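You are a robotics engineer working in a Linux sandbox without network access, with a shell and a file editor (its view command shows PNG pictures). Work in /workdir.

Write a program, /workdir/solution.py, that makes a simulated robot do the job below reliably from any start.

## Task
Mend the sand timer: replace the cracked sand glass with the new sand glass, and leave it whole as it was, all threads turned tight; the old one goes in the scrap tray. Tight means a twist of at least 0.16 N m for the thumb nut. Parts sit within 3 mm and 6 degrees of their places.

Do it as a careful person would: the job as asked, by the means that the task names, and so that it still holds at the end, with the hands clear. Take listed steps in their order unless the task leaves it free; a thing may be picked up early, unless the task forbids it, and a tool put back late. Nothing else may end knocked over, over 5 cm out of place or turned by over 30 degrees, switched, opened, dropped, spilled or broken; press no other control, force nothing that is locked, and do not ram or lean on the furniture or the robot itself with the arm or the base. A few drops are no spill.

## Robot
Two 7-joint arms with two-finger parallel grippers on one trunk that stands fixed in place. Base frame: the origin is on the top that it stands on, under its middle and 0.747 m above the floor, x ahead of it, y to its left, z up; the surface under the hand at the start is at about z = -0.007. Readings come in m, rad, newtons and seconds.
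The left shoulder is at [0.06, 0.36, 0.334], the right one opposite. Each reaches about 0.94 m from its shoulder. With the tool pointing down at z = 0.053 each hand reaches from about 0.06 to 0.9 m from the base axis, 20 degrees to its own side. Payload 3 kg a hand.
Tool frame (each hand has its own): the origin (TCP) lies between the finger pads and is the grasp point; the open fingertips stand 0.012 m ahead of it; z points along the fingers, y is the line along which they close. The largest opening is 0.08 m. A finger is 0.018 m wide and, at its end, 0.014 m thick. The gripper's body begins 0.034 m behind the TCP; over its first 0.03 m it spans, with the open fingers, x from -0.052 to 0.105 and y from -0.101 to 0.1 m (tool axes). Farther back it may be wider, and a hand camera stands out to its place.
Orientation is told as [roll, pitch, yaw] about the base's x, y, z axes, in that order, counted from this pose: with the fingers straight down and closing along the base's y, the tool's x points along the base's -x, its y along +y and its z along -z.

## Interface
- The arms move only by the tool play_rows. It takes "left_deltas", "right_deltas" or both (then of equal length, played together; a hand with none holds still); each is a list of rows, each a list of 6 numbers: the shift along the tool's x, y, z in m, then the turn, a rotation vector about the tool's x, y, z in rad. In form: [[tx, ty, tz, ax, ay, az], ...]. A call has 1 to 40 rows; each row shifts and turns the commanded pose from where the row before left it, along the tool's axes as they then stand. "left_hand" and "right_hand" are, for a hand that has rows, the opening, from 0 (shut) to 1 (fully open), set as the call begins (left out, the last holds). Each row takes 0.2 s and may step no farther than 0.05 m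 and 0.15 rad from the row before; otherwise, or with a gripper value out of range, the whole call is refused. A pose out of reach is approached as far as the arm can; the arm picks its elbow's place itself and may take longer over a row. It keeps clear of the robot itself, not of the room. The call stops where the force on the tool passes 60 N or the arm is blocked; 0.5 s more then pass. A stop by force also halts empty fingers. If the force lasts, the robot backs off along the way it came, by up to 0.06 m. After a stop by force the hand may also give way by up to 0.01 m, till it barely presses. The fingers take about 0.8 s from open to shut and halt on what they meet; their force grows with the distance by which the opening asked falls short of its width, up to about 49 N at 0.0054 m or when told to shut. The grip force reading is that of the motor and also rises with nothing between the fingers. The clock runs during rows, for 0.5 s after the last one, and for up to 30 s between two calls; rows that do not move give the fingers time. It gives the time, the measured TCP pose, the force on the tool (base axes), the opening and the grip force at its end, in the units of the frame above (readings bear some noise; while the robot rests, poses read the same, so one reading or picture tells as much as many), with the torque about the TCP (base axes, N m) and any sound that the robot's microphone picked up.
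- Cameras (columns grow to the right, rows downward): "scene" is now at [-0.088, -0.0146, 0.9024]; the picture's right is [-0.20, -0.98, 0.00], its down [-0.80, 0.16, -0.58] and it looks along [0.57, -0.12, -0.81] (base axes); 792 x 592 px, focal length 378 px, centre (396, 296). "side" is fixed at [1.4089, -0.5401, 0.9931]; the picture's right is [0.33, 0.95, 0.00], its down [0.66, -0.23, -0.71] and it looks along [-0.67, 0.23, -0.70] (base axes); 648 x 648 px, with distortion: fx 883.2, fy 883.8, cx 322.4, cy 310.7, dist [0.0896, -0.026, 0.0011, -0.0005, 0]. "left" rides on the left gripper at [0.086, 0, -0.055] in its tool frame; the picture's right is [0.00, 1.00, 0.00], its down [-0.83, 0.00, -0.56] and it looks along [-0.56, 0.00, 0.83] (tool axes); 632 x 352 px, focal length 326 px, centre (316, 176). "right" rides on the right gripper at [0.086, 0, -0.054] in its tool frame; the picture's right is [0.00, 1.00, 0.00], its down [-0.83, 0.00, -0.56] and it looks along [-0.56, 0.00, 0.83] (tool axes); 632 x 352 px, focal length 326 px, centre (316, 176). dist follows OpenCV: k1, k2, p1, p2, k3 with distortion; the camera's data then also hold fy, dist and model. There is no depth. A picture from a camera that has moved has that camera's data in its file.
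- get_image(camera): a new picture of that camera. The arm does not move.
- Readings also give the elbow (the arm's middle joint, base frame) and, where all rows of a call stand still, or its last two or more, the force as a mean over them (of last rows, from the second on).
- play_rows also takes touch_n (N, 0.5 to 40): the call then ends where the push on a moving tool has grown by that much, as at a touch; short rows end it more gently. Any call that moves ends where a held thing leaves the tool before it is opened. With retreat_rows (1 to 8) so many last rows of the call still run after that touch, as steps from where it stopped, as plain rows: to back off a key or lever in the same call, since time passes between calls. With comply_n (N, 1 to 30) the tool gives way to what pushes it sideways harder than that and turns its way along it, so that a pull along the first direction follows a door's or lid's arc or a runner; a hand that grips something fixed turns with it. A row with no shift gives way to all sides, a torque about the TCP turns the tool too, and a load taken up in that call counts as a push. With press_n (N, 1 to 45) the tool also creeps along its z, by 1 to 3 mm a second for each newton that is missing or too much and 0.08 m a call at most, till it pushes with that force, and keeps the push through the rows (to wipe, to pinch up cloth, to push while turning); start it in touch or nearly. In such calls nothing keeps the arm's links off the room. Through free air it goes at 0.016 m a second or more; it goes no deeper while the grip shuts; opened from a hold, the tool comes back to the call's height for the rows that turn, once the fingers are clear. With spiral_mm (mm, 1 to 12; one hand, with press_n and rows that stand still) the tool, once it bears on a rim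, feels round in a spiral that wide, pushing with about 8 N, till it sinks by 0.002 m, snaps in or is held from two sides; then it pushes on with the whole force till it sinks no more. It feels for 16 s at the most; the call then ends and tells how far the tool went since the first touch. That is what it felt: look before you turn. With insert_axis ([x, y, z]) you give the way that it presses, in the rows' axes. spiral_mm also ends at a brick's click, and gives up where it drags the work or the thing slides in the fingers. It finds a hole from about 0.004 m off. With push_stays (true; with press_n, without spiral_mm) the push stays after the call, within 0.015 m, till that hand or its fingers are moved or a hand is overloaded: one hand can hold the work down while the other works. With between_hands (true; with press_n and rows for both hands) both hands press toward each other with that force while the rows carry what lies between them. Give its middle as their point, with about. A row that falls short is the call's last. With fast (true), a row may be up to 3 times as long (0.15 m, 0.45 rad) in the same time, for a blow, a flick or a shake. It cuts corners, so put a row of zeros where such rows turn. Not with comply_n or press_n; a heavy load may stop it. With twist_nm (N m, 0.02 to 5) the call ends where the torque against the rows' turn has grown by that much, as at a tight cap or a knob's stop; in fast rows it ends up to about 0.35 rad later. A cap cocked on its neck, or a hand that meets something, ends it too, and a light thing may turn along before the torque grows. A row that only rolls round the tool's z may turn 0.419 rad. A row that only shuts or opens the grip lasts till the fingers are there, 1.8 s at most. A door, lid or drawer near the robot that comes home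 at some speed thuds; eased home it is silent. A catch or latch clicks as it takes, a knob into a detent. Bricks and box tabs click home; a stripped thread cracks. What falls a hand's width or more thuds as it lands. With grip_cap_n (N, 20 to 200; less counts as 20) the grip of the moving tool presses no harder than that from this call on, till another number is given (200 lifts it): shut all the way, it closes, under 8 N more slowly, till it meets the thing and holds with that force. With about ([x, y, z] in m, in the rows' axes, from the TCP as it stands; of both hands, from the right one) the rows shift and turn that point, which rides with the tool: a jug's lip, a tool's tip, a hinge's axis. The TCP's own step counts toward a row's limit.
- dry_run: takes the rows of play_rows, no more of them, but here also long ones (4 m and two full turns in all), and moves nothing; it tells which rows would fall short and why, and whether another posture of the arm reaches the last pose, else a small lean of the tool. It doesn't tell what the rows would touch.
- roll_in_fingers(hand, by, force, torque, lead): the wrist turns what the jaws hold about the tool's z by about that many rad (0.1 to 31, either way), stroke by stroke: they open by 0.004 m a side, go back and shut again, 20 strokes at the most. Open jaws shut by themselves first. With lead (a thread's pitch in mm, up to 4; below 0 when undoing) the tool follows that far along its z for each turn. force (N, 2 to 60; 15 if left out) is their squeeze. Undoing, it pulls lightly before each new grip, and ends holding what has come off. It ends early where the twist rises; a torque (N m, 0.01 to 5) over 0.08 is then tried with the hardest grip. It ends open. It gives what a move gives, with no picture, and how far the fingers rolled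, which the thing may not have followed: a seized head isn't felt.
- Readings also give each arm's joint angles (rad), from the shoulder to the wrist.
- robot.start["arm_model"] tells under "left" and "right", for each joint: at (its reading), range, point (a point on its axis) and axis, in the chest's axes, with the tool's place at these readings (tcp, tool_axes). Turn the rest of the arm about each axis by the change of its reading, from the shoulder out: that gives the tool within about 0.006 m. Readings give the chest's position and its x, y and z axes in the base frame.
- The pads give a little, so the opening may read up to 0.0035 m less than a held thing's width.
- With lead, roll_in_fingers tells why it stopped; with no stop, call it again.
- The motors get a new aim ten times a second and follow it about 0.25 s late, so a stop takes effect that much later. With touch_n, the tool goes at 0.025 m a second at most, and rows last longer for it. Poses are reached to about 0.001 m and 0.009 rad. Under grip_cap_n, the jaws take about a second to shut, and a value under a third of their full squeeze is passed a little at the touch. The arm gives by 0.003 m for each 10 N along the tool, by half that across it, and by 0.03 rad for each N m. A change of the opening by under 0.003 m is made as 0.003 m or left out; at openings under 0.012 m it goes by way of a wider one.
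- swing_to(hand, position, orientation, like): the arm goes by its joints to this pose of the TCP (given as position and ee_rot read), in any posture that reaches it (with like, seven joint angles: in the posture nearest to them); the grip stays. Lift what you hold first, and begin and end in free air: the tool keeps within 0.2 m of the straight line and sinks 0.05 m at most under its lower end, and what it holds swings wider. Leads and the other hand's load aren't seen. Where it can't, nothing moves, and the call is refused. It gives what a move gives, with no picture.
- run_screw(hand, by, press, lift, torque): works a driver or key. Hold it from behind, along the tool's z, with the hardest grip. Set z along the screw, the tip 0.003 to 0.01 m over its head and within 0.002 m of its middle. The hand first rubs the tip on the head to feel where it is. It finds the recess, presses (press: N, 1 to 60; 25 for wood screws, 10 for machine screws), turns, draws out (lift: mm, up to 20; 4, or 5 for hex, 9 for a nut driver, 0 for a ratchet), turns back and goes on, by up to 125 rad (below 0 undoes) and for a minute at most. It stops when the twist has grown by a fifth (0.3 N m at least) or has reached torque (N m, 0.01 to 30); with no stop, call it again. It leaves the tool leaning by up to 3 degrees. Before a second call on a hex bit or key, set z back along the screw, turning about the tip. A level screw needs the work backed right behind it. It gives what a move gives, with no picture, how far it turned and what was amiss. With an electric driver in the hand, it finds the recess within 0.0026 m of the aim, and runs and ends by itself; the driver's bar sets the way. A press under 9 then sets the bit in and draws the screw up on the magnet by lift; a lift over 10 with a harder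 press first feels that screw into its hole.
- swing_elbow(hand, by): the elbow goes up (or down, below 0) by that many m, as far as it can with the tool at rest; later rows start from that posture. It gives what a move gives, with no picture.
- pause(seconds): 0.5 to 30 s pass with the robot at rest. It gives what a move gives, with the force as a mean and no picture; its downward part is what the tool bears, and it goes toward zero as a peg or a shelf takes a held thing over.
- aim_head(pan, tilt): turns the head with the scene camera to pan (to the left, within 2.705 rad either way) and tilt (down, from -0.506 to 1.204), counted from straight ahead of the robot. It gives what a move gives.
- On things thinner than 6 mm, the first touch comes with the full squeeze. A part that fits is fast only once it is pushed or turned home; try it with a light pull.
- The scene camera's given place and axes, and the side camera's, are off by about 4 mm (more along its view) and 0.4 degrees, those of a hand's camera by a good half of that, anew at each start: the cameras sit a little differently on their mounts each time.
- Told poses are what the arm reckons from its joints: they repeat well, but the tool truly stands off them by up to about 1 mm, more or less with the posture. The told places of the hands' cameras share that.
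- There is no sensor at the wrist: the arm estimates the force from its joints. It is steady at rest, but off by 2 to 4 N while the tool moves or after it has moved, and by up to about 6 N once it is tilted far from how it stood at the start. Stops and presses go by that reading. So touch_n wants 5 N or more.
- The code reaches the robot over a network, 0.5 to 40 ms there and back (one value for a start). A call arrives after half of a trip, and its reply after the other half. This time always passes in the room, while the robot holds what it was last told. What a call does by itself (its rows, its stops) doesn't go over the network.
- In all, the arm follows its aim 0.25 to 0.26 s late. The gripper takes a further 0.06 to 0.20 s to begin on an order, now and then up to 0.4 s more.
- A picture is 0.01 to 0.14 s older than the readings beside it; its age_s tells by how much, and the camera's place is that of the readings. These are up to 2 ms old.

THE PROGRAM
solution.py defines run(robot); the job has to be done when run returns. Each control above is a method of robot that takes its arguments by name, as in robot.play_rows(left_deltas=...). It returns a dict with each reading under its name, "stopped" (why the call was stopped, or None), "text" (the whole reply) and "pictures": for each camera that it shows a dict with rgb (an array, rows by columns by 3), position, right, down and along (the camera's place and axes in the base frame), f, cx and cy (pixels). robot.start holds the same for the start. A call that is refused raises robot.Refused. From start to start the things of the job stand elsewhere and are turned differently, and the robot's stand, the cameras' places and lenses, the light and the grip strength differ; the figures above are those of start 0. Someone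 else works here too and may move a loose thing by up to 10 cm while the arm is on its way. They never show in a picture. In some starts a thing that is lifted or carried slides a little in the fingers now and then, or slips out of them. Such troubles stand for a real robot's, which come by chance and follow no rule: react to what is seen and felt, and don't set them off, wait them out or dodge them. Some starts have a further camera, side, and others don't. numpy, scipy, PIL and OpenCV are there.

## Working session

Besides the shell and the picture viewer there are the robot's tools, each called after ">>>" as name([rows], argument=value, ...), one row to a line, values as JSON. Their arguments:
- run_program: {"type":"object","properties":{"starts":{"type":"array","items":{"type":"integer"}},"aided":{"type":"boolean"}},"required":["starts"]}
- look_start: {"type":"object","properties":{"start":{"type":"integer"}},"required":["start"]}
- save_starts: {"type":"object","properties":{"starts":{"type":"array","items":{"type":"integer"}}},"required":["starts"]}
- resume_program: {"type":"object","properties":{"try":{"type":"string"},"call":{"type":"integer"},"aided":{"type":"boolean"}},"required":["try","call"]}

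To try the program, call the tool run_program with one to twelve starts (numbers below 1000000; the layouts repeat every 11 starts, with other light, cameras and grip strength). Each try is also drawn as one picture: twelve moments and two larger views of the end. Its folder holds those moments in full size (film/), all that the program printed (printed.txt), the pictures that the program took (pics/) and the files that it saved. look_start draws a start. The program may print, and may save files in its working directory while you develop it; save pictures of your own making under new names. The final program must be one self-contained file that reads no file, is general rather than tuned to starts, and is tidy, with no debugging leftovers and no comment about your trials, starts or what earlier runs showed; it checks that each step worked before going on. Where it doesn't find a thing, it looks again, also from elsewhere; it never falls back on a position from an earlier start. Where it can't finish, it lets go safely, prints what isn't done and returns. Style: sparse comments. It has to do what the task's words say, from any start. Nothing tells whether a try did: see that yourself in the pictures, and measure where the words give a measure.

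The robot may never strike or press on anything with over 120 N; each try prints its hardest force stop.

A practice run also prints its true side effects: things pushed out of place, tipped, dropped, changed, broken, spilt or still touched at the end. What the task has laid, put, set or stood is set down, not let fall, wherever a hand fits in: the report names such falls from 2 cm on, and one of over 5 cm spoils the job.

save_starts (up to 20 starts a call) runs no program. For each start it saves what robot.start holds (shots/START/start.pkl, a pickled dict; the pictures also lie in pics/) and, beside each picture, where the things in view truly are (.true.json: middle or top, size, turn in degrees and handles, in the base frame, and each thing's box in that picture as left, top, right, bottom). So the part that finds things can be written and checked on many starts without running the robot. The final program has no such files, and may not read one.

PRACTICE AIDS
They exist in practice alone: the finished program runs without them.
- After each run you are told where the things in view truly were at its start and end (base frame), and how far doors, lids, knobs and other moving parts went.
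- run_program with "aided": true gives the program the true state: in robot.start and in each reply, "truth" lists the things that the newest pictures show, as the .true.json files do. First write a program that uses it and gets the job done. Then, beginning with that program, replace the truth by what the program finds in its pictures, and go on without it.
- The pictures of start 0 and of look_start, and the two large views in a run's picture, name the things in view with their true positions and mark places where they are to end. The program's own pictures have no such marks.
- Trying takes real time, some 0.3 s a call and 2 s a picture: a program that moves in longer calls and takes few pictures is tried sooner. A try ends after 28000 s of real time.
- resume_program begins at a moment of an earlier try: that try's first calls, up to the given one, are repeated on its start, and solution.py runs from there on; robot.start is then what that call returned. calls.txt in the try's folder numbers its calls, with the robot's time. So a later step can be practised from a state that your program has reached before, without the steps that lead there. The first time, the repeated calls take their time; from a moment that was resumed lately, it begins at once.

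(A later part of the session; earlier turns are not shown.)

>>> run_program(starts=[150,151,152,153,154,155,156,157,158,159,160,161], aided=false)

```text
start 150: the program ran to its end; ended at 2047 s after 1349 calls; force stops 0; side effects: none; picture: runs/083_start150/film.png
truly, at the start (base frame, m): timer frame middle [0.499, 0.13, 0.081], turned 133.0 degrees; new sand glass middle [0.411, 0.318, 0.061], turned -158.0 degrees; top plate middle [0.498, 0.13, 0.159], turned 133.0 degrees; thumb nut middle [0.466, 0.099, 0.166], turned 133.0 degrees; thumb nut middle [0.542, 0.117, 0.166], turned 133.0 degrees; thumb nut middle [0.488, 0.174, 0.166], turned 133.0 degrees; cracked sand glass middle [0.499, 0.13, 0.083], turned 133.0 degrees; scrap tray top [0.49, -0.223, -0.001], turned 104.0 degrees; spares board middle [0.439, 0.363, 0.002], turned 88.0 degrees; scrap tray middle [0.49, -0.223, 0.01], turned 104.0 degrees
truly, at the end (base frame, m): timer frame middle [0.499, 0.131, 0.081], turned 133.0 degrees; new sand glass middle [0.499, 0.131, 0.083], turned -146.0 degrees; top plate middle [0.499, 0.131, 0.159], turned 133.0 degrees; thumb nut middle [0.466, 0.1, 0.166], turned 90.0 degrees; thumb nut middle [0.542, 0.118, 0.166], turned 59.0 degrees; thumb nut middle [0.488, 0.174, 0.166], turned -126.0 degrees; cracked sand glass middle [0.49, -0.224, 0.057], turned 73.0 degrees; scrap tray top [0.49, -0.223, -0.001], turned 104.0 degrees; polishing cloth middle [0.337, 0.627, 0.023], its own corners [[0.352, 0.612, -0.004], [0.319, 0.721, 0.004], [0.312, 0.569, 0.048], [0.311, 0.51, -0.004]], 19% lying open
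Mishap: the second thumb nut slipped out of the fingers
Mishap: the first thumb nut slipped out of the fingers
The sand timer is mended.

start 151: the program ran to its end; ended at 1790 s after 1221 calls; force stops 0; side effects: none; picture: runs/083_start151/film.png
truly, at the start (base frame, m): timer frame middle [0.498, -0.215, 0.075], turned 59.0 degrees; new sand glass middle [0.362, -0.012, 0.056], turned -26.0 degrees; top plate middle [0.498, -0.215, 0.154], turned 59.0 degrees; thumb nut middle [0.459, -0.192, 0.161], turned 59.0 degrees; thumb nut middle [0.497, -0.26, 0.161], turned 59.0 degrees; thumb nut middle [0.537, -0.193, 0.161], turned 59.0 degrees; cracked sand glass middle [0.498, -0.215, 0.078], turned 59.0 degrees; scrap tray top [0.661, -0.448, -0.006], turned 126.0 degrees; timer leaflet middle [0.249, -0.305, 0.123], turned 130.0 degrees; spares board middle [0.33, 0.028, -0.003], turned 119.0 degrees
truly, at the end (base frame, m): timer frame middle [0.497, -0.216, 0.075], turned 59.0 degrees; new sand glass middle [0.496, -0.216, 0.078], turned -66.0 degrees; top plate middle [0.497, -0.215, 0.153], turned 59.0 degrees; thumb nut middle [0.458, -0.193, 0.16], turned 1.0 degrees; thumb nut middle [0.497, -0.261, 0.16], turned -24.0 degrees; thumb nut middle [0.536, -0.194, 0.16], turned 20.0 degrees; cracked sand glass middle [0.662, -0.447, 0.052], turned 40.0 degrees; scrap tray top [0.661, -0.448, -0.006], turned 126.0 degrees
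The sand timer is mended.

start 152: the program ran to its end; ended at 1892 s after 1257 calls; force stops 0; side effects: none; picture: runs/083_start152/film.png
truly, at the start (base frame, m): timer frame middle [0.448, -0.053, 0.076], turned 48.0 degrees; new sand glass middle [0.372, 0.283, 0.057], turned 82.0 degrees; top plate middle [0.448, -0.053, 0.154], turned 48.0 degrees; thumb nut middle [0.415, -0.023, 0.161], turned 48.0 degrees; thumb nut middle [0.439, -0.097, 0.161], turned 48.0 degrees; thumb nut middle [0.491, -0.039, 0.161], turned 48.0 degrees; cracked sand glass middle [0.448, -0.053, 0.079], turned 48.0 degrees; scrap tray top [0.517, -0.245, -0.005], turned 63.0 degrees; scrap tray middle [0.517, -0.245, 0.006], turned 63.0 degrees
truly, at the end (base frame, m): timer frame middle [0.449, -0.053, 0.076], turned 48.0 degrees; new sand glass middle [0.45, -0.053, 0.079], turned 130.0 degrees; top plate middle [0.449, -0.054, 0.154], turned 48.0 degrees; thumb nut middle [0.416, -0.023, 0.161], turned 76.0 degrees; thumb nut middle [0.44, -0.097, 0.161], turned -54.0 degrees; thumb nut middle [0.492, -0.039, 0.161], turned 37.0 degrees; cracked sand glass middle [0.516, -0.244, 0.053], turned -50.0 degrees; scrap tray top [0.517, -0.245, -0.005], turned 63.0 degrees
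The sand timer is mended.

start 153: the program ran to its end; ended at 1770 s after 1197 calls; force stops 0; side effects: none; picture: runs/083_start153/film.png
truly, at the start (base frame, m): timer frame middle [0.503, 0.062, 0.079], turned 133.0 degrees; new sand glass middle [0.433, 0.357, 0.06], turned 76.0 degrees; top plate middle [0.503, 0.062, 0.157], turned 133.0 degrees; thumb nut middle [0.47, 0.031, 0.164], turned 133.0 degrees; thumb nut middle [0.546, 0.049, 0.164], turned 133.0 degrees; thumb nut middle [0.493, 0.106, 0.164], turned 133.0 degrees; cracked sand glass middle [0.503, 0.062, 0.082], turned 133.0 degrees; scrap tray top [0.514, -0.151, -0.002], turned 130.0 degrees; scrap tray middle [0.514, -0.151, 0.009], turned 130.0 degrees; spares board middle [0.418, 0.416, 0.001], turned 95.0 degrees
truly, at the end (base frame, m): timer frame middle [0.503, 0.061, 0.079], turned 133.0 degrees; new sand glass middle [0.502, 0.06, 0.082], turned 79.0 degrees; cork cup middle [0.501, 0.06, 0.139], turned 135.0 degrees; top plate middle [0.504, 0.062, 0.157], turned 133.0 degrees; thumb nut middle [0.471, 0.03, 0.164], turned 51.0 degrees; thumb nut middle [0.546, 0.048, 0.164], turned 97.0 degrees; thumb nut middle [0.493, 0.105, 0.164], turned 110.0 degrees; cracked sand glass middle [0.514, -0.151, 0.056], turned 80.0 degrees; scrap tray top [0.514, -0.151, -0.002], turned 130.0 degrees
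The sand timer is mended.

start 154: the program ran to its end; ended at 1770 s after 1239 calls; force stops 0; side effects: none; picture: runs/083_start154/film.png
truly, at the start (base frame, m): timer frame middle [0.501, -0.276, 0.078], turned 107.0 degrees; new sand glass middle [0.351, 0.006, 0.059], turned 42.0 degrees; top plate middle [0.501, -0.276, 0.157], turned 107.0 degrees; thumb nut middle [0.458, -0.289, 0.164], turned 107.0 degrees; thumb nut middle [0.534, -0.306, 0.164], turned 107.0 degrees; thumb nut middle [0.511, -0.232, 0.164], turned 107.0 degrees; cracked sand glass middle [0.501, -0.276, 0.081], turned 107.0 degrees; scrap tray top [0.726, -0.397, -0.003], turned 141.0 degrees; timer leaflet middle [0.331, -0.377, 0.126], turned 131.0 degrees; spares board middle [0.322, 0.069, 0.0], turned 137.0 degrees
truly, at the end (base frame, m): timer frame middle [0.5, -0.275, 0.078], turned 106.0 degrees; new sand glass middle [0.501, -0.276, 0.081], turned -71.0 degrees; top plate middle [0.501, -0.275, 0.157], turned 105.0 degrees; thumb nut middle [0.457, -0.287, 0.164], turned 18.0 degrees; thumb nut middle [0.533, -0.306, 0.164], turned 133.0 degrees; thumb nut middle [0.511, -0.231, 0.164], turned -13.0 degrees; cracked sand glass middle [0.726, -0.396, 0.055], turned 170.0 degrees; scrap tray top [0.726, -0.397, -0.003], turned 141.0 degrees
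The sand timer is mended.

start 155: the program ran to its end; ended at 1788 s after 1205 calls; force stops 0; side effects: none; picture: runs/083_start155/film.png
truly, at the start (base frame, m): timer frame middle [0.441, -0.2, 0.083], turned 115.0 degrees; new sand glass middle [0.322, -0.063, 0.064], turned 76.0 degrees; top plate middle [0.441, -0.2, 0.161], turned 115.0 degrees; thumb nut middle [0.401, -0.219, 0.168], turned 115.0 degrees; thumb nut middle [0.478, -0.225, 0.168], turned 115.0 degrees; thumb nut middle [0.445, -0.155, 0.168], turned 115.0 degrees; cracked sand glass middle [0.441, -0.2, 0.086], turned 115.0 degrees; scrap tray top [0.67, -0.399, 0.002], turned 137.0 degrees; scrap tray middle [0.67, -0.399, 0.013], turned 137.0 degrees
truly, at the end (base frame, m): timer frame middle [0.443, -0.2, 0.083], turned 115.0 degrees; new sand glass middle [0.443, -0.201, 0.086], turned -49.0 degrees; top plate middle [0.443, -0.201, 0.161], turned 115.0 degrees; thumb nut middle [0.402, -0.22, 0.168], turned 55.0 degrees; thumb nut middle [0.48, -0.226, 0.168], turned -7.0 degrees; thumb nut middle [0.447, -0.155, 0.168], turned 38.0 degrees; cracked sand glass middle [0.671, -0.398, 0.06], turned 170.0 degrees; scrap tray top [0.67, -0.399, 0.002], turned 137.0 degrees
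The sand timer is mended.

start 156: the program ran to its end; ended at 1849 s after 1221 calls; force stops 0; side effects: none; picture: runs/083_start156/film.png
truly, at the start (base frame, m): timer frame middle [0.363, 0.07, 0.081], turned 110.0 degrees; new sand glass middle [0.436, 0.281, 0.062], turned -157.0 degrees; top plate middle [0.363, 0.07, 0.159], turned 110.0 degrees; thumb nut middle [0.321, 0.055, 0.166], turned 110.0 degrees; thumb nut middle [0.398, 0.041, 0.166], turned 110.0 degrees; thumb nut middle [0.371, 0.114, 0.166], turned 110.0 degrees; cracked sand glass middle [0.363, 0.07, 0.084], turned 110.0 degrees; scrap tray top [0.39, -0.261, 0.0], turned 54.0 degrees; scrap tray middle [0.39, -0.261, 0.011], turned 54.0 degrees; spares board middle [0.472, 0.321, 0.003], turned 75.0 degrees
truly, at the end (base frame, m): timer frame middle [0.364, 0.07, 0.081], turned 109.0 degrees; new sand glass middle [0.365, 0.07, 0.084], turned -167.0 degrees; top plate middle [0.364, 0.071, 0.159], turned 109.0 degrees; thumb nut middle [0.322, 0.055, 0.166], turned -8.0 degrees; thumb nut middle [0.398, 0.041, 0.166], turned 45.0 degrees; thumb nut middle [0.372, 0.115, 0.166], turned 117.0 degrees; cracked sand glass middle [0.391, -0.261, 0.058], turned -50.0 degrees; scrap tray top [0.39, -0.261, 0.0], turned 54.0 degrees; polishing cloth middle [0.35, 0.616, 0.023], its own corners [[0.365, 0.6, -0.003], [0.334, 0.709, 0.004], [0.324, 0.558, 0.048], [0.322, 0.499, -0.003]], 19% lying open
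The sand timer is mended.

start 157: the program ran to its end; ended at 1769 s after 1200 calls; force stops 0; side effects: none; picture: runs/083_start157/film.png
truly, at the start (base frame, m): timer frame middle [0.544, 0.058, 0.081], turned 61.0 degrees; new sand glass middle [0.501, 0.269, 0.062], turned -107.0 degrees; top plate middle [0.544, 0.058, 0.16], turned 61.0 degrees; thumb nut middle [0.504, 0.079, 0.167], turned 61.0 degrees; thumb nut middle [0.545, 0.013, 0.167], turned 61.0 degrees; thumb nut middle [0.582, 0.081, 0.167], turned 61.0 degrees; cracked sand glass middle [0.544, 0.058, 0.084], turned 61.0 degrees; scrap tray top [0.497, -0.222, 0.0], turned 103.0 degrees; spares board middle [0.509, 0.312, 0.003], turned 89.0 degrees; scrap tray middle [0.497, -0.222, 0.011], turned 103.0 degrees
truly, at the end (base frame, m): timer frame middle [0.544, 0.057, 0.081], turned 61.0 degrees; new sand glass middle [0.544, 0.058, 0.084], turned -47.0 degrees; cork cup middle [0.544, 0.059, 0.141], turned 120.0 degrees; top plate middle [0.545, 0.058, 0.16], turned 62.0 degrees; thumb nut middle [0.505, 0.079, 0.167], turned 11.0 degrees; thumb nut middle [0.545, 0.012, 0.167], turned 117.0 degrees; thumb nut middle [0.583, 0.081, 0.167], turned -22.0 degrees; cracked sand glass middle [0.5, -0.219, 0.058], turned -50.0 degrees; scrap tray top [0.497, -0.222, 0.0], turned 103.0 degrees; polishing cloth middle [0.352, 0.603, 0.023], its own corners [[0.367, 0.587, -0.003], [0.336, 0.697, 0.004], [0.325, 0.545, 0.049], [0.323, 0.487, -0.003]], 19% lying open
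The sand timer is mended.

start 158: the program ran to its end; ended at 1888 s after 1248 calls; force stops 0; side effects: none; picture: runs/083_start158/film.png
truly, at the start (base frame, m): timer frame middle [0.36, 0.054, 0.083], turned 123.0 degrees; new sand glass middle [0.42, 0.228, 0.064], turned 56.0 degrees; top plate middle [0.36, 0.054, 0.161], turned 123.0 degrees; thumb nut middle [0.322, 0.03, 0.168], turned 123.0 degrees; thumb nut middle [0.4, 0.034, 0.168], turned 123.0 degrees; thumb nut middle [0.357, 0.099, 0.168], turned 123.0 degrees; cracked sand glass middle [0.36, 0.054, 0.086], turned 123.0 degrees; scrap tray top [0.413, -0.284, 0.002], turned 112.0 degrees; spares board middle [0.439, 0.283, 0.005], turned 97.0 degrees; scrap tray middle [0.413, -0.284, 0.013], turned 112.0 degrees
truly, at the end (base frame, m): timer frame middle [0.36, 0.054, 0.083], turned 123.0 degrees; new sand glass middle [0.361, 0.054, 0.086], turned 29.0 degrees; top plate middle [0.36, 0.055, 0.161], turned 123.0 degrees; thumb nut middle [0.323, 0.029, 0.168], turned 8.0 degrees; thumb nut middle [0.4, 0.033, 0.168], turned 31.0 degrees; thumb nut middle [0.358, 0.099, 0.168], turned 73.0 degrees; cracked sand glass middle [0.417, -0.283, 0.06], turned 60.0 degrees; scrap tray top [0.413, -0.284, 0.002], turned 112.0 degrees
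Mishap: the cup doesn't come down flat
The sand timer is mended.

start 159: the program ran to its end; ended at 1733 s after 1170 calls; force stops 0; side effects: none; picture: runs/083_start159/film.png
truly, at the start (base frame, m): timer frame middle [0.472, -0.207, 0.081], turned 170.0 degrees; new sand glass middle [0.343, 0.013, 0.061], turned 110.0 degrees; top plate middle [0.472, -0.207, 0.159], turned 170.0 degrees; thumb nut middle [0.465, -0.251, 0.166], turned 170.0 degrees; thumb nut middle [0.514, -0.191, 0.166], turned 170.0 degrees; thumb nut middle [0.437, -0.178, 0.166], turned 170.0 degrees; cracked sand glass middle [0.472, -0.207, 0.083], turned 170.0 degrees; scrap tray top [0.754, -0.346, -0.001], turned 108.0 degrees; timer leaflet middle [0.278, -0.292, 0.128], turned 137.0 degrees
truly, at the end (base frame, m): timer frame middle [0.472, -0.207, 0.081], turned 170.0 degrees; new sand glass middle [0.471, -0.207, 0.083], turned 60.0 degrees; top plate middle [0.471, -0.206, 0.159], turned 170.0 degrees; thumb nut middle [0.464, -0.252, 0.166], turned 134.0 degrees; thumb nut middle [0.514, -0.191, 0.166], turned 63.0 degrees; thumb nut middle [0.437, -0.179, 0.166], turned 124.0 degrees; cracked sand glass middle [0.753, -0.347, 0.057], turned 171.0 degrees; scrap tray top [0.754, -0.346, -0.001], turned 108.0 degrees
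The sand timer is mended.

start 160: the program ran to its end; ended at 1875 s after 1265 calls; force stops 0; side effects: none; picture: runs/083_start160/film.png
truly, at the start (base frame, m): timer frame middle [0.425, -0.062, 0.077], turned 112.0 degrees; new sand glass middle [0.54, 0.219, 0.058], turned 4.0 degrees; top plate middle [0.425, -0.062, 0.155], turned 112.0 degrees; thumb nut middle [0.383, -0.079, 0.162], turned 112.0 degrees; thumb nut middle [0.46, -0.089, 0.162], turned 112.0 degrees; thumb nut middle [0.431, -0.017, 0.162], turned 112.0 degrees; cracked sand glass middle [0.425, -0.062, 0.08], turned 112.0 degrees; scrap tray top [0.502, -0.276, -0.004], turned 67.0 degrees; scrap tray middle [0.502, -0.276, 0.007], turned 67.0 degrees; spares board middle [0.516, 0.294, -0.001], turned 82.0 degrees
truly, at the end (base frame, m): timer frame middle [0.425, -0.062, 0.077], turned 112.0 degrees; new sand glass middle [0.426, -0.062, 0.08], turned 7.0 degrees; cork cup middle [0.426, -0.061, 0.136], turned 107.0 degrees; top plate middle [0.425, -0.062, 0.155], turned 112.0 degrees; thumb nut middle [0.383, -0.079, 0.162], turned 88.0 degrees; thumb nut middle [0.461, -0.089, 0.162], turned 57.0 degrees; thumb nut middle [0.431, -0.017, 0.162], turned -1.0 degrees; cracked sand glass middle [0.502, -0.275, 0.054], turned 60.0 degrees; scrap tray top [0.502, -0.276, -0.004], turned 67.0 degrees; polishing cloth middle [0.359, 0.565, 0.019], its own corners [[0.374, 0.549, -0.007], [0.343, 0.658, 0.0], [0.332, 0.507, 0.044], [0.33, 0.448, -0.007]], 19% lying open
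Mishap: the second thumb nut can't be gripped
The sand timer is mended.

start 161: the program ran to its end; ended at 1820 s after 1232 calls; force stops 0; side effects: none; picture: runs/083_start161/film.png
truly, at the start (base frame, m): timer frame middle [0.499, 0.13, 0.081], turned 133.0 degrees; new sand glass middle [0.411, 0.318, 0.061], turned -158.0 degrees; top plate middle [0.499, 0.13, 0.159], turned 133.0 degrees; thumb nut middle [0.466, 0.099, 0.166], turned 133.0 degrees; thumb nut middle [0.542, 0.117, 0.166], turned 133.0 degrees; thumb nut middle [0.488, 0.174, 0.166], turned 133.0 degrees; cracked sand glass middle [0.499, 0.13, 0.083], turned 133.0 degrees; scrap tray top [0.49, -0.223, -0.001], turned 104.0 degrees; scrap tray middle [0.49, -0.223, 0.01], turned 104.0 degrees; spares board middle [0.44, 0.363, 0.002], turned 88.0 degrees
truly, at the end (base frame, m): timer frame middle [0.498, 0.131, 0.081], turned 134.0 degrees; new sand glass middle [0.5, 0.13, 0.083], turned -145.0 degrees; top plate middle [0.499, 0.131, 0.159], turned 134.0 degrees; thumb nut middle [0.466, 0.1, 0.166], turned 88.0 degrees; thumb nut middle [0.542, 0.118, 0.166], turned 35.0 degrees; thumb nut middle [0.488, 0.174, 0.166], turned 106.0 degrees; cracked sand glass middle [0.491, -0.225, 0.057], turned 70.0 degrees; scrap tray top [0.49, -0.223, -0.001], turned 104.0 degrees; polishing cloth middle [0.338, 0.627, 0.023], its own corners [[0.353, 0.612, -0.004], [0.319, 0.72, 0.004], [0.312, 0.569, 0.048], [0.311, 0.51, -0.004]], 19% lying open
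The sand timer is mended.
```

```bash
cd /workdir && cmp solution.py runs/083_start150/solution.py && echo "same as the file that ran" && grep -n "^import\|^from" solution.py; grep -c "truth\|open(\|pickle\|imwrite\|time.sleep" solution.py; grep -n "print(" solution.py; grep -c mended runs/083_start*/printed.txt
```

```text
same as the file that ran
2:import math
3:from collections import namedtuple
4:from operator import itemgetter
6:import cv2
7:import numpy as np
8:from scipy import ndimage
9:from scipy.optimize import least_squares
10:from scipy.spatial import cKDTree
11:from scipy.spatial.transform import Rotation
0
1905:            print(f"Mishap: {trouble}")
1984:            print(f"Stopped: {trouble}")
1985:    print("Not done: " + "; ".join(job.undone()) if job.undone() else "The sand timer is mended.")
runs/083_start150/printed.txt:1
runs/083_start151/printed.txt:1
runs/083_start152/printed.txt:1
runs/083_start153/printed.txt:1
runs/083_start154/printed.txt:1
runs/083_start155/printed.txt:1
runs/083_start156/printed.txt:1
runs/083_start157/printed.txt:1
runs/083_start158/printed.txt:1
runs/083_start159/printed.txt:1
runs/083_start160/printed.txt:1
runs/083_start161/printed.txt:1
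```

View /workdir/runs/083_start150/film.png

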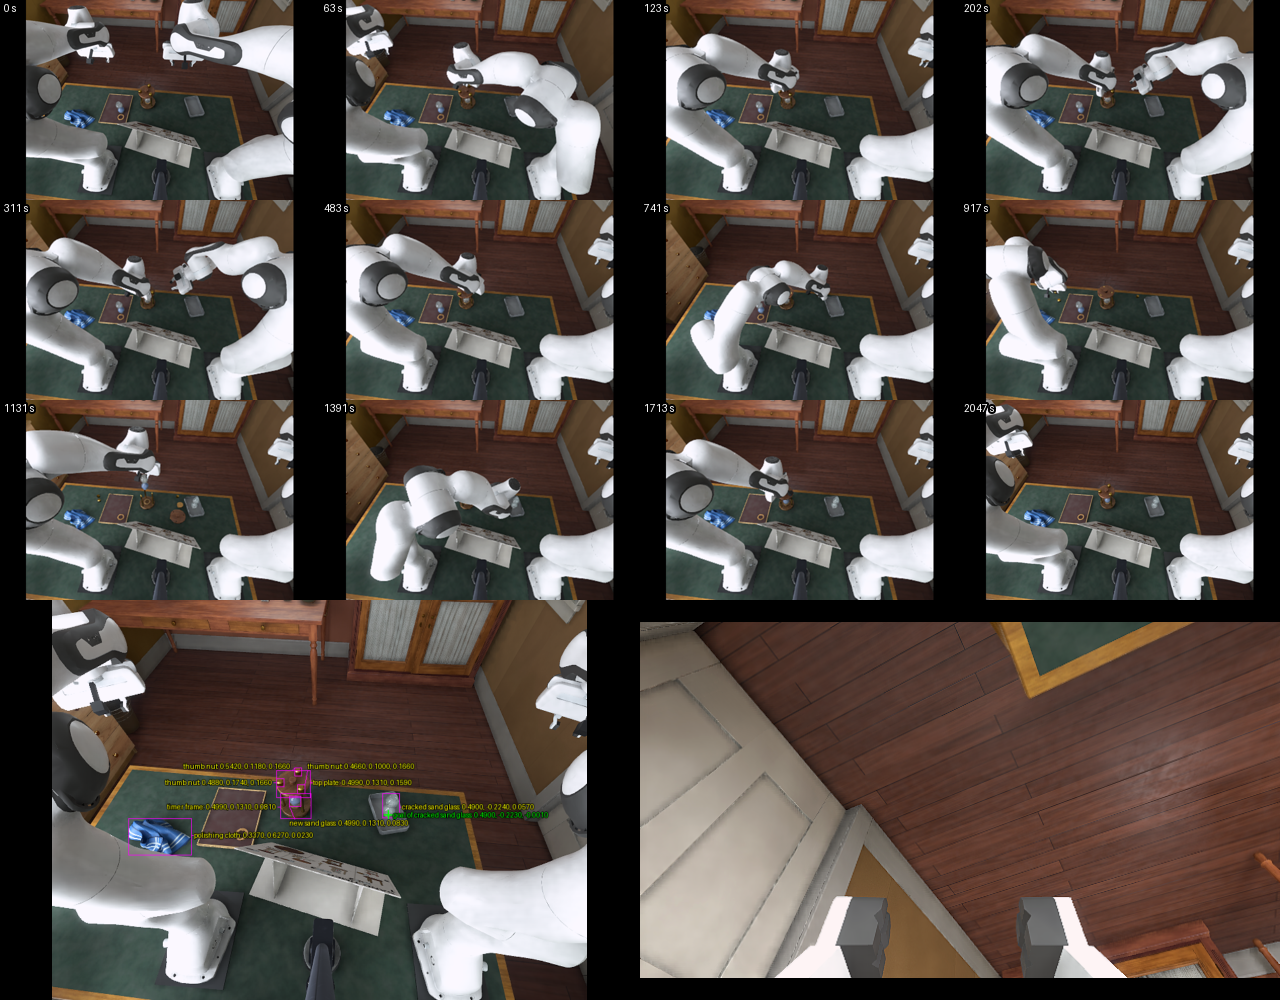

